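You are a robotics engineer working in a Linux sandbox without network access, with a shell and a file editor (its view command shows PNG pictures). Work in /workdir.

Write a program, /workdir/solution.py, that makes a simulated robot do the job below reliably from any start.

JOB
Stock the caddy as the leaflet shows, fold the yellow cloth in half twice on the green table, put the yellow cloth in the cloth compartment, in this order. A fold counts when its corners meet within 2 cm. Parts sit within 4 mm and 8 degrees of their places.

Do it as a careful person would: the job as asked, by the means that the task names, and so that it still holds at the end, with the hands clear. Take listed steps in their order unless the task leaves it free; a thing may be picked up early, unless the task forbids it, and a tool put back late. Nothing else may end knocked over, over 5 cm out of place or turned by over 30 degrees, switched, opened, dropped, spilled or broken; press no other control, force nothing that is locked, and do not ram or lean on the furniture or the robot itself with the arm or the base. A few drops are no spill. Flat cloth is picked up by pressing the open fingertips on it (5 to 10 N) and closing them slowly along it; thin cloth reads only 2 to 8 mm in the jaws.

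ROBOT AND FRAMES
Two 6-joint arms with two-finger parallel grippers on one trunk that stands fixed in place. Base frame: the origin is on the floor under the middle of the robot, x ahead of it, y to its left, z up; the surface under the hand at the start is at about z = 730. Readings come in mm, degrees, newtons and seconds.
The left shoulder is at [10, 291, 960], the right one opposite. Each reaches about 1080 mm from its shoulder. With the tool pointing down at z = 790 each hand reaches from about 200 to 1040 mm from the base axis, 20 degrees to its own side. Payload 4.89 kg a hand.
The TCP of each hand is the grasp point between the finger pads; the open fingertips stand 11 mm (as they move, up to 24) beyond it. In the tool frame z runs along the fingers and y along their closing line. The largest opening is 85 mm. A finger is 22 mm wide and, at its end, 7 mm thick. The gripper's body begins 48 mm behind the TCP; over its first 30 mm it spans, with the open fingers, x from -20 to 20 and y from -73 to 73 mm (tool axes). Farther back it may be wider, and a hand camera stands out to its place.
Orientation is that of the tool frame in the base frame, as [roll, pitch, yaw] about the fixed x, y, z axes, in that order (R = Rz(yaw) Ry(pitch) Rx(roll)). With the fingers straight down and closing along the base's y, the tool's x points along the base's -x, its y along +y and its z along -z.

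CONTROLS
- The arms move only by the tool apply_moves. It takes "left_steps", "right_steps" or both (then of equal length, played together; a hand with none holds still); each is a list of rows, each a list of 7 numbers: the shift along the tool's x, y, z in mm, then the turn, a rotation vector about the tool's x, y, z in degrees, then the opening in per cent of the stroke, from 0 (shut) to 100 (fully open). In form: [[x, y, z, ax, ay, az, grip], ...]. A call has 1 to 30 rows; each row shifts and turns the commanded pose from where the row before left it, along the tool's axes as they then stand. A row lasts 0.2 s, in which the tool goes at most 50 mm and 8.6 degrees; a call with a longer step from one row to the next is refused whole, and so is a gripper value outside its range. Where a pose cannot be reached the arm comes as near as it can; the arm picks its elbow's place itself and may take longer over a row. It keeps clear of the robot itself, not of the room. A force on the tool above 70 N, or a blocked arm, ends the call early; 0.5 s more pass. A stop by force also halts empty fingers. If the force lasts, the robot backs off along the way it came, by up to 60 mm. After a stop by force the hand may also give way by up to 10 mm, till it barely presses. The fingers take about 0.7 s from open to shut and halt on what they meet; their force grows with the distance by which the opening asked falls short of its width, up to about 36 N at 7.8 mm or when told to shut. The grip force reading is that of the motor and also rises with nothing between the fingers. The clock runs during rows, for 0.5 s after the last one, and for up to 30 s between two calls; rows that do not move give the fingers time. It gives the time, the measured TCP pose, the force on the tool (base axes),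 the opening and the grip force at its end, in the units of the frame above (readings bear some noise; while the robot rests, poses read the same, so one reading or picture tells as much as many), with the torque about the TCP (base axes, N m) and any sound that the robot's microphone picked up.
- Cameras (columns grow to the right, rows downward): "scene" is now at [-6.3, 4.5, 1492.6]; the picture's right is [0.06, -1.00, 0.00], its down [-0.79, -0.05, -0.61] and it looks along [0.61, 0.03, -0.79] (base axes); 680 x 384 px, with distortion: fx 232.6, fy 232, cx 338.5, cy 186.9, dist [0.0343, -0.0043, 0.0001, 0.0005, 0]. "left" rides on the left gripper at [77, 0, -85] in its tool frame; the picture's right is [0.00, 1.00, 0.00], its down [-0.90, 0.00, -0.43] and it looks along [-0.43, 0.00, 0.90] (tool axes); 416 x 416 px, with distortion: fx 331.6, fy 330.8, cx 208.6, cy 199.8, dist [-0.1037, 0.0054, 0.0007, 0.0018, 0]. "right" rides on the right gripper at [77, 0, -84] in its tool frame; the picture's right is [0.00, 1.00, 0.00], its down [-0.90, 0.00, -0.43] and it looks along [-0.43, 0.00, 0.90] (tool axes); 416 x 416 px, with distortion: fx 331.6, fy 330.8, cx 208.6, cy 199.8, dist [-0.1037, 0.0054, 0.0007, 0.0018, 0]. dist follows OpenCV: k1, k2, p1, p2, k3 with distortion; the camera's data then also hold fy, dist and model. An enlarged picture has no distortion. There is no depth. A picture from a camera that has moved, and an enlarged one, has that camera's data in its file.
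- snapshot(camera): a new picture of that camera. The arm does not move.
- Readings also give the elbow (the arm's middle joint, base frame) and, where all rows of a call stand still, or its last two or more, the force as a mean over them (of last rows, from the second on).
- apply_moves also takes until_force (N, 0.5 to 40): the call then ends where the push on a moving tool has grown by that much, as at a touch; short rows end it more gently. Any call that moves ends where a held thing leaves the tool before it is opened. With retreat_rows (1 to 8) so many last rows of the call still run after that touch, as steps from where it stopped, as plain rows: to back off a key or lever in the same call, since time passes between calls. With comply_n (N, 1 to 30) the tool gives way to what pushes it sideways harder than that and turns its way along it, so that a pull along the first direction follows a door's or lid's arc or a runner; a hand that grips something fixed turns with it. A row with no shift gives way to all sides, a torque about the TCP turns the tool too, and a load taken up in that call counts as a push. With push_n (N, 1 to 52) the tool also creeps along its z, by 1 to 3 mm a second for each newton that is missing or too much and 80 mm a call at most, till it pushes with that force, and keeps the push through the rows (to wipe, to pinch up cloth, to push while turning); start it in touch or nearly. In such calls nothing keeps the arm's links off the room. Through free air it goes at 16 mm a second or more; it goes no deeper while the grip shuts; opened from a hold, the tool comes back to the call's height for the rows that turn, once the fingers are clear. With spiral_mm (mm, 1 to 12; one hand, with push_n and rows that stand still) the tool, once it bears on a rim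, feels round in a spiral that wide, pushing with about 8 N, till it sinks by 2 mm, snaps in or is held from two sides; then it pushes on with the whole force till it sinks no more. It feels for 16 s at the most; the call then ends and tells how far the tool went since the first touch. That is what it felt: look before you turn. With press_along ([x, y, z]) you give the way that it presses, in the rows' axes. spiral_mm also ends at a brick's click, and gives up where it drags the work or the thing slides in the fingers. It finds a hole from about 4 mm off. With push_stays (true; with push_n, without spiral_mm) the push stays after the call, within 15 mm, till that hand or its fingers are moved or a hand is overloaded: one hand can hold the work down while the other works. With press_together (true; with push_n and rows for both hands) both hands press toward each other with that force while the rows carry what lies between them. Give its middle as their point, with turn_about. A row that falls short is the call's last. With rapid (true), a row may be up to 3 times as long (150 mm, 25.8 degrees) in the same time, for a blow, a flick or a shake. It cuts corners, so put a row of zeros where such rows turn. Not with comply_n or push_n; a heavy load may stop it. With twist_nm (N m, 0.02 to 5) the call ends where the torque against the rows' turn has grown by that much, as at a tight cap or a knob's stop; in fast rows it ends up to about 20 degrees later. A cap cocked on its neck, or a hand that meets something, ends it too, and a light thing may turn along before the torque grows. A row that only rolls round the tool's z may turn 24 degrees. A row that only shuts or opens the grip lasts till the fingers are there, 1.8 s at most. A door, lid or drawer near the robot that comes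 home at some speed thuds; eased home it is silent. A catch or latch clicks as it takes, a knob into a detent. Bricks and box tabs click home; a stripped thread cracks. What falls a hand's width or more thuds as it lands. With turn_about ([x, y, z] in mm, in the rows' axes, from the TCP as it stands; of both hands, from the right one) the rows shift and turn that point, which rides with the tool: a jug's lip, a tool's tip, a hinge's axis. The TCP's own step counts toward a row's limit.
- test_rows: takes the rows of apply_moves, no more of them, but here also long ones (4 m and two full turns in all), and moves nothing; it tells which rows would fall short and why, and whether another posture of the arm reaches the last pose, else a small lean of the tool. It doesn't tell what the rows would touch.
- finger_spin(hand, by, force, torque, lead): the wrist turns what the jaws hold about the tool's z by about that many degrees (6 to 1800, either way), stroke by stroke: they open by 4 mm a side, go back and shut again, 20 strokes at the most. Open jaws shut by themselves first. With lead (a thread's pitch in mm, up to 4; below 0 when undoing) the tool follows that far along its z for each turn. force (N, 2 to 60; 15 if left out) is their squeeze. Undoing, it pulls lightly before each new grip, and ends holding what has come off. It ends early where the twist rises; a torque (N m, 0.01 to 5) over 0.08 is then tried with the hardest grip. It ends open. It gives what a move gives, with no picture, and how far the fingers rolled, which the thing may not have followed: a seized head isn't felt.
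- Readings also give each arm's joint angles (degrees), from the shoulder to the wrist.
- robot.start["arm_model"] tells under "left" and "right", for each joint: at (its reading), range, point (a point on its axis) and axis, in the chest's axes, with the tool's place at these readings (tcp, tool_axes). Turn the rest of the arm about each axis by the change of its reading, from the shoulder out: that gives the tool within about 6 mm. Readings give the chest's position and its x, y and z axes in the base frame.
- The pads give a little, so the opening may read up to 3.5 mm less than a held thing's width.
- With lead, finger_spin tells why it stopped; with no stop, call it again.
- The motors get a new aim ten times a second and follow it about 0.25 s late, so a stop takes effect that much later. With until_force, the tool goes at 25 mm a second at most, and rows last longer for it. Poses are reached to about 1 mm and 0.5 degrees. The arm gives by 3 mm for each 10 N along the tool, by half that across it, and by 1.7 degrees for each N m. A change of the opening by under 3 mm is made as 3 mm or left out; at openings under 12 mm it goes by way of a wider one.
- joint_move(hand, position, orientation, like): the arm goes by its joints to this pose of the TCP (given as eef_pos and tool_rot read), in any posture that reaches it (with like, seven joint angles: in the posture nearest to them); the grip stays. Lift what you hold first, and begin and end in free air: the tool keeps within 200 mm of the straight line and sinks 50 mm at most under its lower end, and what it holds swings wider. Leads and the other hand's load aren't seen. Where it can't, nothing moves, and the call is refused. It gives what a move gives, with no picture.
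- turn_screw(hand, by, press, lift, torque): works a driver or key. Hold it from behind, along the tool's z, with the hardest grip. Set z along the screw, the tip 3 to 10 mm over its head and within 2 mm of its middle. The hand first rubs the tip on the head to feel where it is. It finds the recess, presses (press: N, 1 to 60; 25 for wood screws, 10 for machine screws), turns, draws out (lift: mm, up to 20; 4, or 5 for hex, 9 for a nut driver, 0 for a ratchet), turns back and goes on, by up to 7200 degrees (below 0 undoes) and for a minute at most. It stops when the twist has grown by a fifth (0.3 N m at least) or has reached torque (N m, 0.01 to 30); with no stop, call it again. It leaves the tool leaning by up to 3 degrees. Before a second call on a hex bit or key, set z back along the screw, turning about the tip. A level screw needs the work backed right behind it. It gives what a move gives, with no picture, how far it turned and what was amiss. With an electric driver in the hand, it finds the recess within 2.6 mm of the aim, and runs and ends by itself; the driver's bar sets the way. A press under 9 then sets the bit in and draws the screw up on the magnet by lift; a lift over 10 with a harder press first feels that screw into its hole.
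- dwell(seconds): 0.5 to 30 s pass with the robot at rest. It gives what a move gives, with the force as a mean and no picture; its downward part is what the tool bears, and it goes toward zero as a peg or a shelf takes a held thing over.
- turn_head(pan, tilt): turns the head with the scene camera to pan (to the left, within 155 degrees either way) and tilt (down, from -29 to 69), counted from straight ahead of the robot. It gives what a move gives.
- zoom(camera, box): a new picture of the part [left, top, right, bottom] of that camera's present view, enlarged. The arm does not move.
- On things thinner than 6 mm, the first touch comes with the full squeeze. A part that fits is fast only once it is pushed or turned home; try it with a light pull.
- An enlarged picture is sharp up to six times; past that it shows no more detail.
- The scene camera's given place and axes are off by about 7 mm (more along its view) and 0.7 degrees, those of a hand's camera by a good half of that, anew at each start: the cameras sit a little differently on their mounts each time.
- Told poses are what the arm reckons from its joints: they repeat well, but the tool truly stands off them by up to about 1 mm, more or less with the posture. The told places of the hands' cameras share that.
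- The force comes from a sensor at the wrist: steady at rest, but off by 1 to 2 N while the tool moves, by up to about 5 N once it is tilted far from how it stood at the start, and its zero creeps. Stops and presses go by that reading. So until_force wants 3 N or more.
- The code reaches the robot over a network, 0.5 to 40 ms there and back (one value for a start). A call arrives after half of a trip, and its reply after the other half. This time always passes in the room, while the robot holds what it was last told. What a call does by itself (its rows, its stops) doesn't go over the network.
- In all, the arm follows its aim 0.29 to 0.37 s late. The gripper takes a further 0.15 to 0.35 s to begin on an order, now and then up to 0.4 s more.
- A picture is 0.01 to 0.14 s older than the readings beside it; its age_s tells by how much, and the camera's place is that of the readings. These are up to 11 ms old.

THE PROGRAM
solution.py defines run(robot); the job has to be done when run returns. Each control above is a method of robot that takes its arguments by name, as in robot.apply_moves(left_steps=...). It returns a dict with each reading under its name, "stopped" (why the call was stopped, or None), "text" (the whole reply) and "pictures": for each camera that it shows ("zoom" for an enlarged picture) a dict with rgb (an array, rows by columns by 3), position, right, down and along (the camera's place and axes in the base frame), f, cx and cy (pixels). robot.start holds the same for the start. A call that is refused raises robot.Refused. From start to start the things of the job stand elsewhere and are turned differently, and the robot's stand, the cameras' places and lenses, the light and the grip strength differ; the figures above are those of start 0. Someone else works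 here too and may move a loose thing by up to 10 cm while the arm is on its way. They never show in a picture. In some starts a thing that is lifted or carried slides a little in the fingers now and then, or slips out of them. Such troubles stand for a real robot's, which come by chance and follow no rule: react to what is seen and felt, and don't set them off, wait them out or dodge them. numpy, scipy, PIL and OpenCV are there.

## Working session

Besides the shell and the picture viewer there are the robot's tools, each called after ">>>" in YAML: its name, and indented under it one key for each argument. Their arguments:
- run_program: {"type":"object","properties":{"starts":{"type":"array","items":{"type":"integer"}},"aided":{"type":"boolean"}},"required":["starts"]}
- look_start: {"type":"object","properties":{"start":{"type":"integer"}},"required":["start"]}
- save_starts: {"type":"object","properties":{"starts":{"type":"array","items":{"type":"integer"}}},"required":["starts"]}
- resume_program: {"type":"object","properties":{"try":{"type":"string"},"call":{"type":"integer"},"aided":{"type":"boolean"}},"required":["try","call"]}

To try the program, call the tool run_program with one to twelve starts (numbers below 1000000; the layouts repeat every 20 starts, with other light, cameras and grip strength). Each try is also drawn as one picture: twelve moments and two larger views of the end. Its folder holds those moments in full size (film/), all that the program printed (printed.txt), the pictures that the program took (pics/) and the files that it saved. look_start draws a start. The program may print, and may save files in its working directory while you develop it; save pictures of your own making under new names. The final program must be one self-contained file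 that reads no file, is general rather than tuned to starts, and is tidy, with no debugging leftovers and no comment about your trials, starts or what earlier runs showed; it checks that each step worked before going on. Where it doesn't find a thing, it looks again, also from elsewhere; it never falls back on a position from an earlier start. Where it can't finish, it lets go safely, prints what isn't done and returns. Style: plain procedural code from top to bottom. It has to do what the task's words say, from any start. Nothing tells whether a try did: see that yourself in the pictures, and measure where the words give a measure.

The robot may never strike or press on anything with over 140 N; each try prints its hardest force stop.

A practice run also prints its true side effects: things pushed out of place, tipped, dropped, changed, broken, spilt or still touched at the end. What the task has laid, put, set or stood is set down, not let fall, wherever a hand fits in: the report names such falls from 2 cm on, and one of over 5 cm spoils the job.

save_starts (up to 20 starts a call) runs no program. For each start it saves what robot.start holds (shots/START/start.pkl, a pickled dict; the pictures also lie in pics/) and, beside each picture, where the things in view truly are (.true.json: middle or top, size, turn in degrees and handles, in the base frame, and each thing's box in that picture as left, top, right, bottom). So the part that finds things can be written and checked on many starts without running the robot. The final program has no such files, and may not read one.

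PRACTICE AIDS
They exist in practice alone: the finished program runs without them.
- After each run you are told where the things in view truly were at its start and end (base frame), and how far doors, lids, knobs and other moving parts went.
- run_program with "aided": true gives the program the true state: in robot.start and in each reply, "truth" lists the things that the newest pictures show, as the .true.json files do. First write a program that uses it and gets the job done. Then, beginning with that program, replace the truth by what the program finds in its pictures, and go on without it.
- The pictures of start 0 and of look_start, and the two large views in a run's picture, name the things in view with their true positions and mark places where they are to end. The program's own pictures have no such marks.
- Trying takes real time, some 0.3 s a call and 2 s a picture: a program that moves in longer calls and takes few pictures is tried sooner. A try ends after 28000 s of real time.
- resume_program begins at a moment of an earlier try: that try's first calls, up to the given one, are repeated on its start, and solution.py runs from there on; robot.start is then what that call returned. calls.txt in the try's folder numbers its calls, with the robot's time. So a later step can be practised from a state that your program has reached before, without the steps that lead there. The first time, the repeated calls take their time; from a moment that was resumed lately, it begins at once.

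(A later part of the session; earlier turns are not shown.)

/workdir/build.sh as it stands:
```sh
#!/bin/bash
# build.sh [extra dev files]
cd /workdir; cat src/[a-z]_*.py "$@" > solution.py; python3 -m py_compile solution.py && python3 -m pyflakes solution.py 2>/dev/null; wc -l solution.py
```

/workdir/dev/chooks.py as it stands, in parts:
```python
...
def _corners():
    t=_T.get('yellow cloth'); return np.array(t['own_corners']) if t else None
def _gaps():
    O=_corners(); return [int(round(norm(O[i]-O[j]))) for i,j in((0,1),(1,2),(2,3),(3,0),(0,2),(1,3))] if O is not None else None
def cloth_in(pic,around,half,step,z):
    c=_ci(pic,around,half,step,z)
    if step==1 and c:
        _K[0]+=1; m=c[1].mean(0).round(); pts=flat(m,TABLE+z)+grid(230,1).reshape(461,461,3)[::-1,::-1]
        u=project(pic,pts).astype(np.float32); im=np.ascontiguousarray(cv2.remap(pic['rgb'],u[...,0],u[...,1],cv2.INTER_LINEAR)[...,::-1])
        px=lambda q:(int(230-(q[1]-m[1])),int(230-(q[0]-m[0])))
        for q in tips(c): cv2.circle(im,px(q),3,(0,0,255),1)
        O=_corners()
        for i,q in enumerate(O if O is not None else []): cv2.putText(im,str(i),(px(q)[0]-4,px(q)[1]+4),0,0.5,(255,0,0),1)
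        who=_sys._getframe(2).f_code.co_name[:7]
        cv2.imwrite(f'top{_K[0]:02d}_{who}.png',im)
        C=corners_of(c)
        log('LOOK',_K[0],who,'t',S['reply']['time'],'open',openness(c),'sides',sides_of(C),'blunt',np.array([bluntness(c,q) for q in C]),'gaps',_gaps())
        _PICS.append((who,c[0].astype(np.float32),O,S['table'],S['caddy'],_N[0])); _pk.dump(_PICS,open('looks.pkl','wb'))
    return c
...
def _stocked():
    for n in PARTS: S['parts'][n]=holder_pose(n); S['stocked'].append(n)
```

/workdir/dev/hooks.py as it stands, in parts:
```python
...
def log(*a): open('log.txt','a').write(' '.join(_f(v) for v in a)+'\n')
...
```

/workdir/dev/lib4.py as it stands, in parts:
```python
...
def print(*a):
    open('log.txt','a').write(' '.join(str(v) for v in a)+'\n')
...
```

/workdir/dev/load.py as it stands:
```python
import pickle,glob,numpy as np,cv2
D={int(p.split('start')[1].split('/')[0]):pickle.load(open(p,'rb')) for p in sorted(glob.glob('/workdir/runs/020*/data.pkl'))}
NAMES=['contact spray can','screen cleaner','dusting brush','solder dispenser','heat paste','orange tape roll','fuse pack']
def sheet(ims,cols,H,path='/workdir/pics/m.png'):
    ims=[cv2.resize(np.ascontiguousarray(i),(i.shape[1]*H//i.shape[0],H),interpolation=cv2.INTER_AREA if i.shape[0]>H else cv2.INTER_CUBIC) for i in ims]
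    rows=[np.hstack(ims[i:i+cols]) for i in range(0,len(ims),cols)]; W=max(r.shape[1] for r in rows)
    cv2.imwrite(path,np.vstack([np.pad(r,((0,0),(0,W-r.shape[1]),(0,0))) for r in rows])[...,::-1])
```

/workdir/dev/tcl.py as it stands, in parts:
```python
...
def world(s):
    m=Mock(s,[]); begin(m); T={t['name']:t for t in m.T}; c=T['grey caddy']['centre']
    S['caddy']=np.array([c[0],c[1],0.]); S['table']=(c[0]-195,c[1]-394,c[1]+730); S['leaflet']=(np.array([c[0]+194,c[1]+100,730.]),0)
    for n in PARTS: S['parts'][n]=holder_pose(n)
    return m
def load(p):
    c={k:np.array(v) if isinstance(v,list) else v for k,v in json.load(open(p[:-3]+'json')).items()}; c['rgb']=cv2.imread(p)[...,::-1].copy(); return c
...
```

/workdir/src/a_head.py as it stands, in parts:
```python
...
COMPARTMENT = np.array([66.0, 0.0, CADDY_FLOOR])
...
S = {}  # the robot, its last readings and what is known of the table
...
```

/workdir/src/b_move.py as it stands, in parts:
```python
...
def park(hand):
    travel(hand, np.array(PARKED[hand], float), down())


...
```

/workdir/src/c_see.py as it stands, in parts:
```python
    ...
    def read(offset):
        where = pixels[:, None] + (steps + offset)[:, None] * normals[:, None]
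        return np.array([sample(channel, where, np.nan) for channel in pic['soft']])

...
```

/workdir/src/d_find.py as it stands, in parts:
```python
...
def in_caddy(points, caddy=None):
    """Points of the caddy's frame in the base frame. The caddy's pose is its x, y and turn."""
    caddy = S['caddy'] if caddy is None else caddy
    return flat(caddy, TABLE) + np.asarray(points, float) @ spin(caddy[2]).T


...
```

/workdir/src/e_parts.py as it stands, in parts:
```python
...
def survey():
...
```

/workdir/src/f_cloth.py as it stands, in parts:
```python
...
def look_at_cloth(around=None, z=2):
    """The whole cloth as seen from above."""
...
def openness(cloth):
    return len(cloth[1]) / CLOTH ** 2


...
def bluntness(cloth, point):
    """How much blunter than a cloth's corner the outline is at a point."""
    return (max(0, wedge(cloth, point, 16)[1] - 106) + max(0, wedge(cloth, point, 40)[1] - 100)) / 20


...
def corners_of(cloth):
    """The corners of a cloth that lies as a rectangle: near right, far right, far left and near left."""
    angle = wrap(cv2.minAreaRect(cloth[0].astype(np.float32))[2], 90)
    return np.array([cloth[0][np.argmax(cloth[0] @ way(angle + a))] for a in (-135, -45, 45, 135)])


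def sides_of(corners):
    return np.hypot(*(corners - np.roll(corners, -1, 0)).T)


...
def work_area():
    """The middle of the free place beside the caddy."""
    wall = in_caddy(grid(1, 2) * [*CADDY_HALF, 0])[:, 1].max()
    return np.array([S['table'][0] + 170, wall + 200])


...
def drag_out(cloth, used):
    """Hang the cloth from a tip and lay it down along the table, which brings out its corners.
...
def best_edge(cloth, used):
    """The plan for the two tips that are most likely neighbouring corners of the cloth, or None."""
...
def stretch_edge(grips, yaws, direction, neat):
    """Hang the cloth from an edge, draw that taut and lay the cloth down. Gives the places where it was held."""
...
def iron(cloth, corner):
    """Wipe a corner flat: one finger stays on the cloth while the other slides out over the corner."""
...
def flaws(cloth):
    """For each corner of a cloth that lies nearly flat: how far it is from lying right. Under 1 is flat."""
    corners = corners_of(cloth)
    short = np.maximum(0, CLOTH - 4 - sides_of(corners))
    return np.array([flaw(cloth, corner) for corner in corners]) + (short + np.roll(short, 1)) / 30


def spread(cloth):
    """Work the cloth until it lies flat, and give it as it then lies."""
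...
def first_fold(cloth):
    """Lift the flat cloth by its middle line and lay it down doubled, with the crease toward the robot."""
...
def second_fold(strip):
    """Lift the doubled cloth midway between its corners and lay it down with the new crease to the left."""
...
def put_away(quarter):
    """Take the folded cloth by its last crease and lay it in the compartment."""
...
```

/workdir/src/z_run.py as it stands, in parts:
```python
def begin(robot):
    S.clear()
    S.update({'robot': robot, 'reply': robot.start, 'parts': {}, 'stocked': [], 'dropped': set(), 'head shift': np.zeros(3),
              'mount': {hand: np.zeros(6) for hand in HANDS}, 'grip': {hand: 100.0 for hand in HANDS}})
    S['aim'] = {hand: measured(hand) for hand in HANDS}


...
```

```bash
cd /workdir && cat src/c_see.py src/d_find.py
```

```text
# ---------------------------------------------------------------- pictures

def project(pic, points):
    rays = np.asarray(points, float) - pic['position']
    depth = np.maximum(rays @ pic['along'], 1.0)
    x, y = rays @ pic['right'] / depth, rays @ pic['down'] / depth
    if pic.get('dist') is not None:
        k1, k2, p1, p2 = pic['dist'][:4]
        r2 = np.minimum(x * x + y * y, 3.0)
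        radial = 1 + k1 * r2 + k2 * r2 * r2
        x, y = x * radial + 2 * p1 * x * y + p2 * (r2 + 2 * x * x), y * radial + p1 * (r2 + 2 * y * y) + 2 * p2 * x * y
    return np.stack([pic['f'] * x + pic['cx'], pic.get('fy', pic['f']) * y + pic['cy']], -1)


def sample(image, pixels, outside=0.0):
    return map_coordinates(image, [pixels[..., 1], pixels[..., 0]], order=1, cval=outside)


def remounted(pic, error):
    """The picture with its camera shifted and turned by the error of its mount."""
    axes = np.array([pic['right'], pic['down'], pic['along']])
    right, downward, along = turn(error[3:]) @ axes
    return dict(pic, position=pic['position'] + error[:3] @ axes, right=right, down=downward, along=along)


def tones(pic):
    """Greenness, warmth and lightness of each pixel; the last two are counted from the table's."""
    if 'tones' not in pic:
        r, g, b = np.log(cv2.GaussianBlur(pic['rgb'].astype(np.float32), (0, 0), 0.8) + 8).transpose(2, 0, 1)
        green, warm, light = g - (r + b) / 2, r - b, (r + g + b) / 3
        table = (green > 0.13) & (green < 0.42) & (g > r + 0.08) & (g > b - 0.05)
        if table.mean() > 0.01:
            warm, light = warm - np.median(warm[table]), light - np.median(light[table])
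        else:
            warm, light = warm + 0.25, light - np.median(light)
        pic['tones'] = green, warm, light
    return pic['tones']


def coloured(pic, colour):
    """How well each pixel shows a colour, from 0 to 1."""
    if colour not in pic:
        fits = [np.clip(0.5 + np.minimum(tone - low, high - tone) / blur, 0, 1)
                for tone, (low, high), blur in zip(tones(pic), COLOURS[colour], (0.05, 0.1, 0.25))]
        pic[colour] = fits[0] * fits[1] * fits[2]
    return pic[colour]


def sweep(pic, image, points, shifts, outside=0.0):
    """The image's mean over the points, for each shift of them."""
    return sample(image, project(pic, shifts[:, None] + points), outside).mean(1)


def trace(pic, pixels, normals, span, ridge=0.0):
    """The clearest edge, or bright ridge of this half width, within a span along each normal, and its strength."""
    if 'soft' not in pic:
        pic['soft'] = np.sqrt(cv2.GaussianBlur(pic['rgb'].astype(np.float32), (0, 0), 0.7) + 8).transpose(2, 0, 1)
    steps = np.arange(-span, span + 0.1, 0.25)

    def read(offset):
        where = pixels[:, None] + (steps + offset)[:, None] * normals[:, None]
        return np.array([sample(channel, where, np.nan) for channel in pic['soft']])

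    if ridge:
        middle, before, after = (np.log(read(offset).mean(0)) for offset in (0, -ridge, ridge))
        strength = 28 * np.minimum(middle - before, middle - after) + 6 * (2 * middle - before - after)
    else:
        strength = np.linalg.norm(read(1.0) - read(-1.0), axis=0)
    strength = np.nan_to_num(strength)
    best = (strength * (1 - 0.3 * (steps / span) ** 2)).argmax(1)
    peak = strength[np.arange(len(best)), best] * ((best > 0) & (best < len(steps) - 1))
    return pixels + steps[best, None] * normals, peak


# ---------------------------------------------------------------- finding the caddy, the table and the leaflet

def caddy_rims():
    """Points along the caddy's rims and the directions across them, in the caddy's frame."""
    points, across = [], []
    for part in PARTS.values():
        for angle in range(0, 360 if part['rim'] else 0, 15):
            points.append(part['place'] + part['rim'] * flat(way(angle)))
            across.append(flat(way(angle)))
    x, y, z = PARTS['fuse pack']['place']
    walls = [((-21.5, 0, 22.2), 0, 80, 20)]
    for s in (1, -1):
        walls += [((x, y + s * 13.8, z), 90, 22, 10), ((x + s * 27.5, y, z), 0, 8, 6),
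                  ((0, s * 91.2, 21.1), 90, 140, 28), ((s * 153.1, 0, 21.1), 0, 80, 16)]
    for middle, facing, half, count in walls:
        for s in np.linspace(-half, half, count):
            points.append(middle + s * flat(way(facing + 90)))
            across.append(flat(way(facing)))
    return np.array(points), np.array(across)


def in_caddy(points, caddy=None):
    """Points of the caddy's frame in the base frame. The caddy's pose is its x, y and turn."""
    caddy = S['caddy'] if caddy is None else caddy
    return flat(caddy, TABLE) + np.asarray(points, float) @ spin(caddy[2]).T


def spot_caddy(pic, around, half):
    """The caddy's rough pose and its score: a grey rectangle with green around it."""
    inside = grid(1, 0.25) * [*np.subtract(CADDY_HALF, 8), 0] + [0, 0, 14]
    border = np.array([p for p in grid(1, 0.25) if abs(p).max() == 1]) * [*np.add(CADDY_HALF, 22), 0] + [0, 0, 10]
    best = (-1, None)
    for step, angles in ((half / 24, (0,)), (4, range(-30, 31, 3))):
        shifts = grid(half, step)
        for angle in angles:
            pose = (*around[:2], angle)
            score = (sweep(pic, coloured(pic, 'grey'), in_caddy(inside, pose), shifts) *
                     sweep(pic, coloured(pic, 'table'), in_caddy(border, pose), shifts, 0.5))
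            if score.max() > best[0]:
                best = (score.max(), pose + shifts[score.argmax()])
        around, half = best[1], 24
    return best


def match_rims(pic, caddy, half, angles=(0,)):
    """The pose near the given one that lays the caddy's rims on the picture's thin bright lines."""
    light = tones(pic)[2]
    size = 2 * int(3 * pic['f'] / norm(in_caddy([0, 0, 0], caddy) - pic['position'])) + 3
    lines = np.minimum(cv2.morphologyEx(light, cv2.MORPH_TOPHAT, np.ones((size, size))), 0.25)
    lines = cv2.GaussianBlur(lines, (0, 0), 1)
    shifts, points = grid(half, max(1.5, half / 50)), caddy_rims()[0]
    scores = np.array([sweep(pic, lines, in_caddy(points, caddy + [0, 0, a]), shifts) for a in angles])
    a, i = np.unravel_index(scores.argmax(), scores.shape)
    return caddy + shifts[i] + [0, 0, angles[a]]


def trace_rims(pic, caddy, span):
    """The rim points that the picture shows, their normals in it, and the pixels where they lie."""
    points, across = caddy_rims()
    pixels = project(pic, in_caddy(points, caddy))
    along = project(pic, in_caddy(points + np.cross(UP, across), caddy)) - pixels
    normals = along[:, ::-1] * [1, -1] / np.hypot(*along.T)[:, None]
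    scale = pic['f'] / norm(in_caddy([-80, 0, 25], caddy) - pic['position'])
    found, strength = trace(pic, pixels, normals, span * scale, 2.4 * scale)
    seen = strength > 1
    return points[seen], normals[seen] / scale, found[seen]


def rim_errors(pic, caddy, traced):
    points, normals, pixels = traced
    return ((project(pic, in_caddy(points, caddy)) - pixels) * normals).sum(1)


def fit_caddy(pic, caddy):
    """The caddy's exact pose, and how many rim points bear it out."""
    for span in (2.5, 1.5):
        traced = trace_rims(pic, caddy, span)
        if len(traced[0]) < 20:
            return caddy, 0
        caddy = least_squares(lambda pose: rim_errors(pic, pose, traced), caddy, loss='cauchy', f_scale=0.3).x
    return caddy, int((abs(rim_errors(pic, caddy, traced)) < 0.5).sum())


def fit_mount(pics, caddy):
    """The error of a hand camera's mount and the caddy's pose, from views of the caddy from several sides."""
    state = np.r_[np.zeros(6), match_rims(pics[1], caddy, 42, (-4, -2, 0, 2, 4))]
    for first in (True, False, False):
        views = [remounted(pic, state[:6]) for pic in pics]
        traced = [trace_rims(view, match_rims(view, state[6:], 12, (-1.5, 0, 1.5)), 3.5) if first
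                  else trace_rims(view, state[6:], 2) for view in views]

        def errors(x):
            parts = [rim_errors(remounted(pic, x[:6]), x[6:], t) for pic, t in zip(pics, traced)]
            return np.concatenate(parts + [x[:3] / 6, 2 * x[3:6]])

        state = least_squares(errors, state, loss='soft_l1', f_scale=0.3, max_nfev=20).x
    return state[:6], state[6:], int((abs(errors(state)) < 0.5).sum())


def table_bounds(pic, caddy):
    """The green top's near edge (its green front shows before it), and its right and left edges."""
    xs, ys = np.arange(-350, 600, 4.0) + caddy[0], np.arange(-600, 950, 4.0) + caddy[1]
    points = np.stack([*np.meshgrid(xs, ys, indexing='ij'), np.full((len(xs), len(ys)), TABLE)], -1)
    green = sample(coloured(pic, 'table'), project(pic, points)) > 0.5
    rows, columns = (np.flatnonzero(green.sum(axis) > 0.4 * green.sum(axis).max()) for axis in (1, 0))
    return xs[rows[0]] + 17, ys[columns[0]], ys[columns[-1]]


def find_leaflet(pic, caddy):
    """The middle of the leaflet's front foot and its turn: pale paper above a line, green before and beside it."""
    paper = np.array([(0.36 * z, y, z) for y in np.linspace(-203, 203, 15) for z in (7, 20)])
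    green = np.array([(-7, y, 0) for y in np.linspace(-203, 203, 15)] +
                     [(0.36 * z, y, z) for y in (-219, 219) for z in (5, 15, 25, 35)])
    shifts = np.array([(x, y, 0) for x in range(60, 420, 4) for y in range(-260, 261, 6)]) + flat(caddy, TABLE)
    angles = np.arange(-15, 16, 1.5)
    scores = np.array([sweep(pic, coloured(pic, 'white'), paper @ spin(a).T, shifts) *
                       sweep(pic, coloured(pic, 'table'), green @ spin(a).T, shifts) for a in angles])
    a, i = np.unravel_index(scores.argmax(), scores.shape)
    return scores.max(), (shifts[i], angles[a])


# ---------------------------------------------------------------- finding the parts

def height(name):
    return PARTS[name]['shape'][-1][1][-1][0]


def radius(name):
    return norm(FUSE_HALF) if name == 'fuse pack' else PARTS[name]['width'] / 2


def middle(name, pose):
    return pose[0] + pose[1][:, 2] * height(name) / 2


def pieces(name):
    """Colour and corner points of each convex piece of a part, in the part's frame."""
    if name == 'fuse pack':
        ring = np.array([(x, y) for x in (-1, 1) for y in (-1, 1)]) * FUSE_HALF
    else:
        angles = np.radians(np.arange(0, 360, 8))
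        ring = np.c_[np.cos(angles), np.sin(angles)]
    return [(colour, np.vstack([np.c_[ring * r, np.full(len(ring), z)] for z, r in profile]))
            for colour, profile in PARTS[name]['shape']]


def silhouette(pic, name, pose, count):
    """For each piece: its colour, its middle, points on its visible outline (part's frame), and their normals."""
    foot, axes = pose
    solids = pieces(name)
    if axes[:, 2] @ (pic['position'] - middle(name, pose)) > 0:
        solids.reverse()
    outlines, nearer = [], []
    for colour, corners in solids:
        pixels = project(pic, foot + corners @ axes.T).astype(np.float32)
        hull = cv2.convexHull(pixels, returnPoints=False)[:, 0]
        edges = np.roll(pixels[hull], -1, 0) - pixels[hull]
        lengths = np.hypot(*edges.T) + 1e-6
        spots = np.interp((np.arange(count) + 0.5) / count * lengths.sum(), np.r_[0, lengths.cumsum()],
                          np.arange(len(hull) + 1))
        i, share = spots.astype(int), (spots % 1)[:, None]
        points = corners[hull[i]] * (1 - share) + corners[np.roll(hull, -1)[i]] * share
        normals = edges[i, ::-1] * [1, -1] / lengths[i, None]
        seen = np.array([all(cv2.pointPolygonTest(other, tuple(pixel), False) < 0 for other in nearer)
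                         for pixel in (pixels[hull[i]] + share * edges[i]).tolist()])
        outlines.append((colour, corners.mean(0), points[seen], normals[seen]))
        nearer.append(pixels[hull])
    return outlines


def likeness(pic, name, pose, shifts):
    """For each shift of a part: how well its pieces show their colours within their outlines and not beyond."""
    foot, axes = pose
    score, shown = 1.0, 0
    for colour, centre, points, normals in silhouette(pic, name, pose, 14):
        if colour and len(points):
            across = normals @ [pic['right'], pic['down']]
            points = foot + points @ axes.T
            inside = sweep(pic, coloured(pic, colour), np.vstack([points - 2 * across, points - 5 * across]), shifts)
            beyond = sweep(pic, coloured(pic, colour), points + 3.5 * across, shifts)
            score, shown = score * (np.maximum(inside - 0.8 * beyond, 0) + 0.03), shown + 1
    return score ** (1 / shown)


def rests(name, fallen):
    """The ways in which a part can rest with its middle over the origin."""
    if name == 'fuse pack':
        tilts = [([90, 0, 0], FUSE_HALF[1]), ([0, 90, 0], FUSE_HALF[0])] if fallen else [([0, 0, 0], height(name) / 2)]
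        ways = [(spin(a) @ turn(tilt), z) for tilt, z in tilts for a in range(0, 180, 20)]
    elif fallen:
        ways = [(spin(a) @ turn([0, 90, 0]), radius(name)) for a in range(0, 360, 20)]
    else:
        ways = [(np.eye(3), height(name) / 2)]
    return [(UP * z - axes[:, 2] * height(name) / 2, axes) for axes, z in ways]


def on_free_table(points):
    """Whether points lie on the green table, outside the caddy and the leaflet."""
    near, right, left = S['table']
    foot, angle = S['leaflet']
    caddy = abs((points - in_caddy([0, 0, 0])) @ spin(S['caddy'][2]))
    leaflet = (points - foot) @ spin(angle)
    return ((points[:, 0] > near) & (points[:, 0] < near + 680) & (points[:, 1] > right) & (points[:, 1] < left) &
            (caddy[:, :2] > CADDY_HALF).any(1) & ((leaflet[:, 0] < 0) | (abs(leaflet[:, 1]) > 210)))


def blank_out(pic, name, pose):
    """Take a part that has been found out of the picture's colours, so that it isn't taken for another."""
    for _, corners in pieces(name):
        hull = cv2.convexHull(project(pic, pose[0] + corners @ pose[1].T).astype(np.int32))
        for colour in COLOURS:
            cv2.fillConvexPoly(coloured(pic, colour), hull, 0)


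def spot_part(pic, name, around, half, fallen=False):
    """The best score and rough pose of a part within a square on the table."""
    cell = min(half, norm(around - pic['position']) / 12)
    cells = around + grid(cell * np.ceil(half / cell - 1), 2 * cell)
    shifts = grid(cell, 3)
    colour = PARTS[name]['shape'][0][0]
    best = (0.0, (around, np.eye(3)))
    for centre in cells:
        free = on_free_table(centre + shifts)
        if (sweep(pic, coloured(pic, colour), np.array([centre + UP * 15]), shifts) * free).max() < 0.4:
            continue
        for foot, axes in rests(name, fallen):
            scores = likeness(pic, name, (centre + foot, axes), shifts) * free
            if scores.max() > best[0]:
                best = (scores.max(), (centre + foot + shifts[scores.argmax()], axes))
    return best


def fit_state(pic, name, posed, state, spread):
    """Fit the numbers from which posed() makes a part's pose to the picture's edges. Gives the pose, the share
    of the outline that agrees with it, and the numbers."""
    state, first = np.array(state, float), np.array(state, float)
    scale = pic['f'] / norm(middle(name, posed(state)) - pic['position'])
    for span in (3.0, 2.0, 1.2):
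        outlines = silhouette(pic, name, posed(state), 50)
        points, normals = (np.vstack([outline[k] for outline in outlines]) for k in (2, 3))

        def pixels(x):
            foot, axes = posed(x)
            return project(pic, foot + points @ axes.T)

        found, strength = trace(pic, pixels(state), normals, max(span * scale, 1.5))
        weights = np.minimum(strength / 1.5, 1) / scale

        def errors(x):
            return np.r_[((pixels(x) - found) * normals).sum(1) * weights, 0.3 * (x - first) / spread]

        state = least_squares(errors, state, loss='cauchy', f_scale=0.4, max_nfev=15).x
    agree = (abs(((pixels(state) - found) * normals).sum(1)) < 0.8 * scale) & (strength > 0.5)
    return posed(state), agree.mean(), state


def fit_resting(pic, name, pose):
    """Fit a part that rests on a level top."""
    centre = middle(name, pose)

    def posed(x):
        return centre + flat(x) + spin(x[2]) @ (pose[0] - centre), spin(x[2]) @ pose[1]

    return fit_state(pic, name, posed, (0, 0, 0), (3, 3, 10))[:2]
```

```bash
cd /workdir && cat src/e_parts.py; cat dev/mock.py; cat seq.py
```

```text
# ---------------------------------------------------------------- first look

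def calibrate(hand):
    """Look at the caddy's rims from three sides to learn how the hand's camera sits and where the caddy is."""
    for attempt in range(3):
        pics = []
        for x, y, yaw, lean in ((-60, 40, 80, 0), (-120, 0, 0, 0), (-50, -40, -90, -10)):
            R = down(S['caddy'][2] + yaw * SIDE[hand], lean)
            go(hand, *view(in_caddy([x, y * SIDE[hand], 25]), R, 245), wait=2)
            pics.append(call('snapshot', camera=hand)['pictures'][hand])
        mount, caddy, support = fit_mount(pics, S['caddy'])
        if support > 400:
            S['mount'][hand], S['caddy'] = mount, caddy
            return park(hand)
        park(hand)
        S['caddy'] = caddy_from_head()
    raise RuntimeError("the caddy's holders weren't made out")


def caddy_from_head():
    for pan, tilt in ((None, None), (0, 52), (-25, 48), (25, 48)):
        if pan is not None:
            call('turn_head', pan=pan, tilt=tilt)
        score, caddy = spot_caddy(head_picture(), (650, -50), 380)
        if score > 0.6:
            pic = head_picture(in_caddy([0, 0, 10], caddy), 330)
            return fit_caddy(pic, match_rims(pic, caddy, 21, np.arange(-6, 7, 1.5)))[0]
    raise RuntimeError("the caddy wasn't found")


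def survey():
    move({hand: [(PARKED[hand], down(), 85)] for hand in HANDS}, wait=1)
    S['caddy'] = caddy_from_head()
    calibrate('left')
    calibrate('right')
    S['head shift'] = flat(S['caddy'] - caddy_from_head())
    wide = dict(S['wide'], position=S['wide']['position'] + S['head shift'])
    S['table'] = table_bounds(wide, S['caddy'])
    score, S['leaflet'] = find_leaflet(wide, S['caddy'])
    if score < 0.4:
        raise RuntimeError("the leaflet wasn't found")
    parts_from_head()


def loose_parts():
    return [name for name in PARTS if name not in S['stocked']]


def parts_from_head():
    """Note where the head sees parts standing on the table."""
    near, right, _ = S['table']
    centre = np.array([near + 270, right + 250, TABLE])
    pic = head_picture(centre, 580)
    for name in S['stocked']:
        blank_out(pic, name, S['parts'][name])
    for name in loose_parts():
        score, pose = spot_part(pic, name, centre, 300)
        if score > 0.4:
            S['parts'][name] = pose
            blank_out(pic, name, pose)


def parts_from_hand(wanted, around, half):
    """Note the parts that the right hand's camera shows clearly near a point. Tells whether the wanted one, which
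    may also have fallen over, is among them."""
    pic, seen = snapshot('right'), []
    for name in S['stocked']:
        blank_out(pic, name, S['parts'][name])
    for name in loose_parts():
        fits = [fit_resting(pic, name, S['parts'][name]) if name in S['parts'] else (None, 0.0)]
        for fallen in (False, True):
            if not fallen or (name == wanted and (max(fit[1] for fit in fits) < 0.85 or name in S['dropped'])):
                score, pose = spot_part(pic, name, flat(around, TABLE), half, fallen)
                if score > 0.35:
                    fits.append(fit_resting(pic, name, pose))
        pose, agreement = max(fits, key=lambda fit: fit[1])
        if agreement > 0.68:
            S['parts'][name] = same_way_up(name, pose)
            blank_out(pic, name, pose)
            seen.append(name)
    return wanted in seen


def flipped(name, pose):
    return pose[0] + pose[1][:, 2] * height(name), pose[1] @ turn([180, 0, 0])


def same_way_up(name, pose):
    """The outlines of two parts don't tell top from foot, so what was known of that is kept."""
    known = S['parts'].get(name)
    if name in ('fuse pack', 'heat paste') and known and known[1][:, 2] @ pose[1][:, 2] < -0.7:
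        return flipped(name, pose)
    return pose


def search(name, last_seen):
    """Look for a part from above, beginning where it was last."""
    near, right, _ = S['table']
    spots = [np.array([near + x, right + y, TABLE]) for x in (130, 330, 480) for y in (130, 330, 530)]
    for spot in [flat(last_seen, TABLE)] + sorted(spots, key=lambda spot: norm(spot[:2] - last_seen[:2])):
        poses = [view(spot, down(0, lean), distance) for distance in (330, 400, 470) for lean in (-8, 5, 20, 35)]
        points = hand_points(85)
        for p, R in poses:
            if p[2] > TABLE + 150 and reachable('right', p, R) and clearance(p + points @ R.T) > 25:
                travel('right', p, R, 85)
                if parts_from_hand(name, spot, 170):
                    return
                break
    park('right')
    parts_from_head()
    if name not in S['parts']:
        raise RuntimeError(f"the {name} wasn't found")


# ---------------------------------------------------------------- stocking the caddy
# How a part is held is told by its foot and its axes in the tool frame.

def backed_off(p, R, z):
    """The pose moved back along the fingers to a height over the table."""
    return p + R[:, 2] * (TABLE + z - p[2]) / R[2, 2], R


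def held_pose(held):
    p, R = measured('right')
    return p + R @ held[0], R @ held[1]


def upright_lean(held):
    """The lean of the hand at which the held part stands upright."""
    return heading(-held[1][::-2, 2])


def next_lean(held, lean):
    """The lean at which a part that was taken at this lean can rest most nearly upright."""
    leans = [a for a in (lean, lean - 90, lean + 90) if -60 < a < 50]
    return min(leans, key=lambda a: abs(wrap(a - upright_lean(held))))


def fits_holder(name, held, span, lean):
    return span == PARTS[name]['width'] and abs(upright_lean(held) - lean) < 5 and -10 < lean < 34


def grasps(name):
    """The ways to close the right hand on a part as it rests: effort, yaw, lean, pose, span and how it is held."""
    foot, axes = S['parts'][name]
    axis, part = axes[:, 2], PARTS[name]
    if name == 'fuse pack':
        closings = [(axes[:, k], span) for k, span in ((1, part['width']), (0, 50)) if abs(axes[2, k]) < 0.5]
    elif abs(axis[2]) > 0.7:
        closings = [(flat(way(angle)), part['width']) for angle in range(0, 180, 15)]
    else:
        closings = [(unit(np.cross(UP, axis)), part['width'])]
    for closing, span in closings:
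        for yaw in (wrap(heading(closing) - 90), wrap(heading(closing) + 90)):
            for lean in (0, 8, -8, 16, -16, 24, -24, 32, 36, 45, -45, -55):
                R = down(yaw, lean)
                below = 10 * abs(R[2, 2]) + 11 * abs(R[2, 0])
                pads = foot + axis * (part['hold'] + below if axis[2] > 0.7 else height(name) * (0.62 + 0.3 * axis[2]))
                pads[2] = max(pads[2], TABLE + below + 3)
                p = pads - R[:, 2] * (finger_length(span) - 10)
                own = axes if name == 'fuse pack' else np.c_[np.cross(R[:, 1], axis), R[:, 1], axis]
                held = ((foot - p) @ R * [1, 0, 1], R.T @ own)
                if fits_holder(name, held, span, lean):
                    effort = abs(yaw) / 30 + abs(lean) / 3
                else:
                    effort = 14 + abs(wrap(next_lean(held, lean) - upright_lean(held))) / 6 + abs(yaw) / 60 + abs(lean) / 30
                yield effort, yaw, lean, (p, R), span, held


def plan_grasp(name):
    """The grasp with the most room and the least effort: its lean, pose, span and how the part is then held."""
    best = (np.inf,)
    for effort, yaw, lean, (p, R), span, held in sorted(grasps(name), key=lambda grasp: grasp[0]):
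        high = backed_off(p, R, 150)[0]
        if effort < best[0] and reachable('right', p, R) and reachable('right', high, R):
            points = hand_points(span + JAW_ROOM) @ R.T
            room = min(clearance(q + points, name) for q in np.linspace(p, high, 5))
            cost = effort + max(0, 12 - room) + 10 * max(0, 4 - room)
            if cost < best[0] and (p + points)[:, 2].min() > TABLE + 1:
                best = (cost, lean, (p, R), span, held)
    if best[0] == np.inf:
        raise RuntimeError(f'the {name} is out of reach')
    return best[1:]


def pick(name):
    """Take a part as it rests. Gives the hand's lean, the span in the jaws and how the part is held, or None."""
    for attempt in range(4):
        before = middle(name, S['parts'][name])
        _, pose, span, _ = plan_grasp(name)
        travel('right', *backed_off(*pose, 150), span + JAW_ROOM)
        if not parts_from_hand(name, before, 130):
            return None
        lean, pose, span, _ = plan_grasp(name)
        if norm(middle(name, S['parts'][name]) - before) > 25:
            continue
        top = max((S['parts'][name][0] + corners @ S['parts'][name][1].T)[:, 2].max() for _, corners in pieces(name))
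        travel('right', *backed_off(*pose, 150), span + JAW_ROOM, then=[backed_off(*pose, top - TABLE + 42)])
        closer, agreement = fit_resting(snapshot('right'), name, S['parts'][name])
        shift = middle(name, closer) - middle(name, S['parts'][name])
        if agreement > 0.5 and norm(shift) < 3:
            break
    else:
        return None
    _, _, _, held = plan_grasp(name)
    p, R = pose[0] + shift, pose[1]
    reached = go('right', p, until_force=4) or norm(measured('right')[0] - p) < 2
    if reached:
        go('right', opening=span - 10)
    if not reached or abs(width('right') - span + 1) > 4:
        go('right', opening=span + JAW_ROOM, wait=2)
        go('right', *backed_off(p, R, 150))
        return None
    del S['parts'][name]
    return lean, span, (held[0] + (p - measured('right')[0]) @ R * [1, 0, 1], held[1])


def load_points(name, span, held):
    """Points on the hand and on the part in it, in the tool frame."""
    corners = np.vstack([corners[::3] if len(corners) > 8 else corners for _, corners in pieces(name)])
    return np.vstack([hand_points(span), held[0] + np.vstack([corners, corners * [1, 1, 0.6]]) @ held[1].T])


def carry(name, span, held, p, R):
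    """Take the held part to a pose, no higher than its way needs. Tells whether it is still in the fingers."""
    points = load_points(name, span, held)
    start = S['aim']['right']
    for rise in range(45, 200, 20):
        first = backed_off(*start, start[0][2] - TABLE + rise) if start[1][2, 2] < -0.8 else (start[0] + UP * rise, start[1])
        lowest = (p + points @ R.T)[:, 2].min() - TABLE
        stations = [first] + route('right', first, (p + UP * max(0, rise - lowest), R))
        clouds = [q + points @ A.T for q, A in along_route(stations)]
        if min(min(clearance(cloud), cloud[:, 2].min() - TABLE) for cloud in clouds) > 12:
            break
    move({'right': stations + [(p, R)]}, step=32, wait=1)
    return abs(width('right') - span) < 5 and not S['reply']['stopped']


def set_down(name, span, held, lean):
    """Put the held part on a free spot of the table, as nearly upright as the grasp allows."""
    near, right, _ = S['table']
    body, hand = load_points(name, span, held)[len(hand_points(span)):], hand_points(span + JAW_ROOM)
    here, best = measured('right')[0], (np.inf,)
    for yaw in range(-180, 180, 30):
        R = down(yaw, next_lean(held, lean))
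        axis = R @ held[1][:, 2]
        awkward = abs(wrap(heading(-axis))) / 15 if abs(axis[2]) < 0.7 else abs(yaw) / 60
        for spot in ((near + x, right + y) for x in range(100, 400, 45) for y in range(80, 330, 45)):
            p = flat(np.subtract(spot, (body @ R.T).mean(0)[:2]), TABLE - (body @ R.T)[:, 2].min())
            effort = awkward + norm(p - here) / 150
            if effort < best[0] and reachable('right', p, R) and reachable('right', p + UP * 130, R):
                cost = effort + max(0, 60 - clearance(p + body @ R.T)) / 4 + max(0, 20 - clearance(p + hand @ R.T))
                if cost < best[0]:
                    best = (cost, p, R)
    _, p, R = best
    if not carry(name, span, held, p + UP * 18, R):
        return False
    go('right', p - UP * 4, step=4, until_force=4)
    S['parts'][name] = held_pose(held)
    go('right', opening=span + JAW_ROOM, wait=1)
    go('right', *backed_off(*S['aim']['right'], 150))
    return True


def over_holder(name, held, z):
    """The hand's pose that holds the part upright over its holder, with its foot at a height over the table."""
    R = down(S['caddy'][2], upright_lean(held))
    return in_caddy([*PARTS[name]['place'][:2], z]) - R @ held[0], R


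def upside_down(pic, name, pose):
    """Whether a held fuse pack lacks its print on top, or the heat paste shows its label's lines the wrong way up."""
    foot, axes = pose
    light = tones(pic)[2]
    if name == 'fuse pack':
        top = sample(light, project(pic, foot + (grid(1, 0.1) * [17, 4, 0] + UP * height(name)) @ axes.T))
        return np.percentile(top, 70) - np.percentile(top, 10) < 0.25
    if name == 'heat paste':
        facing = heading((pic['position'] - foot) @ axes)
        heights = np.arange(8, 30.1, 0.5)
        side = np.array([[flat(14 * way(facing + angle), z) for angle in range(-40, 41, 8)] for z in heights])
        profile = np.median(sample(light, project(pic, foot + side @ axes.T)), axis=1)
        return heights[3:-3][np.argmax(profile[:-6] + profile[6:] - 2 * profile[3:-3])] < 18.5
    return False


def refind_caddy(pic):
    """Correct the caddy's pose from a hand's picture. Tells whether enough of its rims were seen."""
    for half, angles in ((6, (0,)), (120, range(-12, 13, 3))):
        caddy, support = fit_caddy(pic, match_rims(pic, S['caddy'], half, angles))
        if support > 45:
            shift = flat(caddy - S['caddy'])
            S['caddy'] = caddy
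            for name in S['stocked']:
                S['parts'][name] = holder_pose(name)
            return norm(shift)
    return None


def holder_pose(name):
    return in_caddy([*PARTS[name]['place'][:2], CADDY_FLOOR]), spin(S['caddy'][2])


def insert(name, span, held, lean):
    """Set the held part into its holder, or else back on the table. Tells whether it went into the holder."""
    rim = PARTS[name]['place'][2]
    for attempt in range(3):
        if not carry(name, span, held, *over_holder(name, held, rim + 20)):
            return False
        pic = snapshot('right')
        shift = refind_caddy(pic)
        if shift is None or shift < 8:
            break
    if name in S['dropped'] and upside_down(pic, name, held_pose(held)):
        set_down(name, span, flipped(name, held), lean)
        return False
    axis = held[1][:, 2]
    off_centre = fit_state(pic, name, lambda x: held_pose((held[0] + [0, x[0], 0] + x[1] * axis, held[1])), (0, 0), (0.5, 3))[2][0]
    p, R = over_holder(name, (held[0] + [0, np.clip(off_centre, -1, 1), 0], held[1]), rim + 12)
    go('right', p, R, wait=1)
    go('right', shifted('right', flat(p - measured('right')[0])))
    go('right', shifted('right', -UP * (rim + 18 - CADDY_FLOOR)), step=4, until_force=6)
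    for limit, feeling in ((CADDY_FLOOR + 3, {}), (rim - 5.5, {'spiral_mm': 4})):
        if held_pose(held)[0][2] > TABLE + limit and width('right') > span - 5:
            move({'right': [(None,)] * 6}, push_n=9, press_along=(-UP @ R).tolist(), **feeling)
    if held_pose(held)[0][2] > TABLE + rim - 5.5 and not S['reply']['stopped'] and width('right') > span - 5:
        set_down(name, span, held, lean)
        return False
    go('right', opening=span + (4 if name == 'tape roll' else 9), wait=1)
    go('right', lifted('right', 150), wait=1)
    return True


def seated(name):
    """Whether the right hand's camera sees the part standing in its holder, from where it is or from the side."""
    for yaw in (None, -50, 40):
        if yaw is not None:
            travel('right', *view(holder_pose(name)[0], down(yaw, 8), 270), 85)
        pic = snapshot('right')
        refind_caddy(pic)
        pose, agreement = fit_resting(pic, name, holder_pose(name))
        likely = likeness(pic, name, pose, np.zeros((1, 3)))[0]
        if agreement > 0.5 and likely > 0.25 and norm(pose[0] - holder_pose(name)[0]) < 3.5:
            return True
    return False


def stock(name):
    last_seen = in_caddy([0, -230, 0])
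    for attempt in range(10):
        if name not in S['parts']:
            search(name, last_seen)
        grasp = pick(name)
        if grasp is None:
            last_seen = S['parts'].pop(name)[0]
            continue
        lean, span, held = grasp
        taken = measured('right')[0]
        if not fits_holder(name, held, span, lean):
            set_down(name, span, held, lean)
        elif insert(name, span, held, lean) and seated(name):
            S['stocked'].append(name)
            S['parts'][name] = holder_pose(name)
            return
        if name not in S['parts']:
            S['dropped'].add(name)
            last_seen = (taken + measured('right')[0]) / 2
    raise RuntimeError(f"the {name} didn't get into its holder")

import pickle,json,cv2,numpy as np,sys,os,glob
from scipy.spatial.transform import Rotation as Rot
class Mock:
    class Refused(Exception): pass
    def __init__(s,start,pics):
        s.start=pickle.load(open(f'/workdir/shots/{start}/start.pkl','rb')); s.T=list(pickle.load(open('/workdir/dev/layouts.pkl','rb'))[start].values()); s.start['truth']=s.T
        s.r={k:v for k,v in s.start.items() if k!='pictures'}; s.pics=pics; s.n=0
        s.P={h:(np.array(s.r[h+'_eef_pos']),Rot.from_euler('xyz',s.r[h+'_tool_rot'],degrees=True).as_matrix()) for h in('left','right')}
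    def apply_moves(s,**kw):
        s.r=dict(s.r,stopped=None,text='')
        for h in s.P:
            p,R=s.P[h]; rows=kw.get(h+'_steps',[]); assert len(rows)<=30
            for w in rows:
                assert np.linalg.norm(w[:3])<=50 and np.linalg.norm(w[3:6])<=8.6 and 0<=w[6]<=100,w
                p=p+R@w[:3]; R=R@Rot.from_rotvec(np.radians(w[3:6])).as_matrix(); s.r[h+'_width']=max(2,w[6]*.85)
            s.P[h]=p,R; s.r[h+'_eef_pos']=list(p); s.r[h+'_tool_rot']=list(Rot.from_matrix(R).as_euler('xyz',degrees=True)); s.r[h+'_grasp_force']=36
            s.r[h+'_ft_force']=[0,0,max(0,755-p[2])*3]
        s.r['time']+=.5+.2*max(len(kw.get(h+'_steps',[])) for h in s.P); return s.r
    def snapshot(s,camera):
        p=s.pics[min(s.n,len(s.pics)-1)]; s.n+=camera=='left'; c={k:np.array(v) if isinstance(v,list) else v for k,v in json.load(open(p[:-3]+'json')).items()}; c['rgb']=cv2.imread(p)[...,::-1].copy()
        return dict(s.r,pictures={camera:c})
    def zoom(s,camera,box): return dict(s.r,pictures={})
if __name__=='__main__':
    os.makedirs('/tmp/mock',exist_ok=True); os.chdir('/tmp/mock'); open('log.txt','w'); G={}; exec(open('/workdir/solution.py').read(),G)
    G['run'](Mock(10,sorted(glob.glob('/workdir/runs/008_start10/pics/*left.png'))[1:])); print(open('log.txt').read())
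import sys,glob,cv2,numpy as np
run=sys.argv[1]; H=int(sys.argv[2]); rows=[]
for s in sys.argv[3:]:
    ims=[]
    for f in sorted(glob.glob(f'runs/{run}_start{s}/top*.png')):
        im=cv2.imread(f); im=cv2.resize(im,(H*im.shape[1]//im.shape[0],H),interpolation=cv2.INTER_AREA); cv2.putText(im,s+' '+f.split('top')[-1][:-4],(2,12),0,.45,(255,255,255),1); ims.append(im)
    if ims: rows.append(np.hstack(ims))
W=max(r.shape[1] for r in rows)
cv2.imwrite('pics/m.png',np.vstack([np.pad(r,((0,0),(0,W-r.shape[1]),(0,0))) for r in rows]))
```

```bash
cd /workdir && cat > dev/r_flat.py <<'EOF'
def run(robot):
    begin(robot); survey(); _stocked()
    cloth=spread(look_at_cloth()); log('FLAT',S['reply']['time'],_gaps(),flaws(cloth))
    first_fold(cloth); strip=look_at_cloth(work_area(),4); log('FOLD1',S['reply']['time'],_gaps())
    second_fold(strip); quarter=look_at_cloth(work_area(),8); log('FOLD2',S['reply']['time'],_gaps())
    put_away(quarter); look_at_cloth(in_caddy(COMPARTMENT)[:2],14); log('STOW',S['reply']['time'],_gaps(),(_corners()-in_caddy(COMPARTMENT)))
    park('left')
EOF
python3 - <<'EOF'
import re
p='/workdir/dev/chooks.py'; s=open(p).read()
s=s.replace("'blunt',np.array([bluntness(c,q) for q in C])","'flaws',flaws(c)")
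open(p,'w').write(s)
p='/workdir/dev/tcl.py'; s=open(p).read()
s=s[:s.index("if __name__")]+'''if __name__=='__main__':
  for s in (0,1,3,4,13,11):
    world(s); used=[]
    for p in sorted(glob.glob(f'/workdir/runs/009_start{s}/pics/*left.png'))[1:9]:
        pic=load(p); t0=time.time(); c=cloth_in(pic,work_area(),330,1,2)
        if not c: continue
        plan=best_edge(c,used)
        used=stretch_edge(*plan) if plan else drag_out(c,used)
        C=corners_of(c); print(s,round(openness(c),2),sides_of(C).round(),flaws(c).round(1),bool(plan),plan and plan[-1],len(used),round(time.time()-t0,1))
        for q in C: iron(c,q)
    first_fold(c); second_fold(c); put_away(c)
'''
open(p,'w').write(s)
EOF
python3 dev/tcl.py 2>&1 | tail -50
```

```text
0 0.31 [ 64. 164. 144. 185.] [10.1 12.6 10.7  8.4] False None 1 0.2
0 0.37 [ 15. 345.  38. 346.] [11.7 10.7  9.3 10.8] True False 2 0.2
0 0.37 [ 13. 339.  26. 339.] [11.8 11.5 10.  10.6] False None 1 0.1
0 0.34 [ 13. 312. 132. 279.] [ 9.8 10.3  6.2  6.2] True False 2 0.7
0 0.64 [242. 204. 260. 168.] [7.7 4.2 3.8 4.4] True False 2 0.4
0 0.73 [239. 216. 242. 244.] [4.2 8.5 3.  3.7] True False 2 0.3
0 0.47 [274. 123. 249. 104.] [6.5 8.2 8.  8.2] False None 1 0.2
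0 0.32 [  2. 325.  76. 375.] [13.1 13.2 10.4  9. ] True False 2 0.4
1 0.21 [ 99. 132. 140. 111.] [15.4 11.3 10.1 10.9] False None 1 0.2
1 0.47 [181. 366.   4. 270.] [ 5.2  7.2 10.9 11.1] True False 2 0.4
1 0.44 [ 54. 268. 173. 320.] [11.4 11.1  5.9  3.9] True False 2 0.3
1 0.73 [256. 266. 178. 267.] [1.2 2.9 3.5 3.7] True True 2 0.4
1 0.93 [263. 256. 260. 267.] [0.8 0.9 3.1 1.2] True True 2 0.3
1 0.94 [265. 261. 256. 265.] [0.7 1.4 1.1 3. ] True True 2 0.3
1 0.9 [255. 245. 262. 262.] [3.2 3.2 1.8 0.9] True False 2 0.4
1 0.9 [259. 259. 255. 258.] [2.4 3.  1.2 1.8] True False 2 0.4
3 0.29 [ 69. 141. 176. 193.] [10.1 16.1  8.1  7.8] False None 1 0.2
3 0.37 [  1. 282. 109. 270.] [12.3 12.2  5.7  8. ] True False 2 0.4
3 0.49 [159. 320. 212. 118.] [10.2  4.9  4.   8. ] True False 2 0.5
3 0.49 [161. 321. 213. 116.] [9.9 4.9 4.3 7.9] True False 2 0.7
3 0.49 [161. 320. 212. 117.] [9.9 4.9 4.  8.2] True False 2 0.7
3 0.49 [161. 320. 208. 118.] [9.9 4.7 4.5 8.9] True False 2 0.7
3 0.49 [159. 321. 212. 118.] [10.1  5.   4.   8.2] True False 2 0.7
3 0.48 [158. 322. 213. 118.] [10.3  5.1  4.1  7.8] True False 2 0.7
4 0.22 [125. 125. 138. 113.] [14.6 11.4 11.1 10.1] False None 1 0.2
4 0.52 [  2. 327.  87. 383.] [13.8 13.8  9.5  6.6] True False 2 0.5
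4 0.78 [259. 273. 199. 252.] [4.2 1.2 2.4 3.8] True True 2 0.3
4 0.85 [228. 257. 247. 274.] [1.8 1.9 3.7 3.1] True False 2 0.4
4 0.8 [269. 228. 243. 256.] [3.  5.4 5.1 2. ] True False 2 0.5
4 0.68 [258. 206. 250. 184.] [5.8 3.2 3.8 5.4] True False 2 0.5
4 0.73 [271. 211. 256. 191.] [5.1 3.2 4.5 4.1] True False 2 0.3
4 0.65 [211. 252. 201. 242.] [3.9 5.  5.7 5.7] True False 2 0.4
13 0.21 [107. 163. 147.  92.] [15.5 10.   8.4 11.1] False None 1 0.2
13 0.33 [  2. 353. 137. 280.] [14.2 14.2  6.   4.8] True False 2 0.4
13 0.54 [227. 227. 162. 278.] [3.6 4.4 5.2 3.8] True False 2 0.3
13 0.63 [254. 240. 145. 279.] [2.9 1.8 7.2 4.9] True False 2 0.4
13 0.72 [259. 265. 262. 181.] [5.4 4.9 1.5 3.3] True False 2 0.4
13 0.53 [265. 126. 268. 185.] [4.4 5.8 5.2 3.3] True False 2 0.3
13 0.54 [189. 284. 100. 272.] [2.9 3.9 7.2 6.1] True False 2 0.6
13 0.81 [241. 253. 225. 260.] [3.3 1.8 4.  3. ] True False 2 0.3
11 0.21 [104. 160. 147. 106.] [15.4  9.5 10.  11.8] False None 1 0.2
11 0.36 [ 62. 256. 112. 242.] [10.1 10.2  5.9  7. ] True False 2 0.4
11 0.67 [255. 248. 133. 277.] [2.7 1.7 7.4 5.9] True False 2 0.4
11 0.7 [243. 248. 237. 192.] [7.8 5.4 3.6 3.8] True False 2 0.6
11 0.22 [189. 185. 145.  45.] [10.5  8.3  8.4 14.3] False None 1 0.2
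11 0.23 [200. 195. 150.  39.] [10.3  7.9  8.1 14.5] False None 1 0.3
11 0.23 [201. 195. 151.  38.] [10.3  7.9  8.  14.5] False None 1 0.3
11 0.23 [201. 195. 151.  38.] [10.3  7.9  8.  14.5] False None 1 0.3
```

```bash
cd /workdir && ./build.sh dev/hooks.py dev/chooks.py dev/r_flat.py
```

```text
1545 solution.py
```

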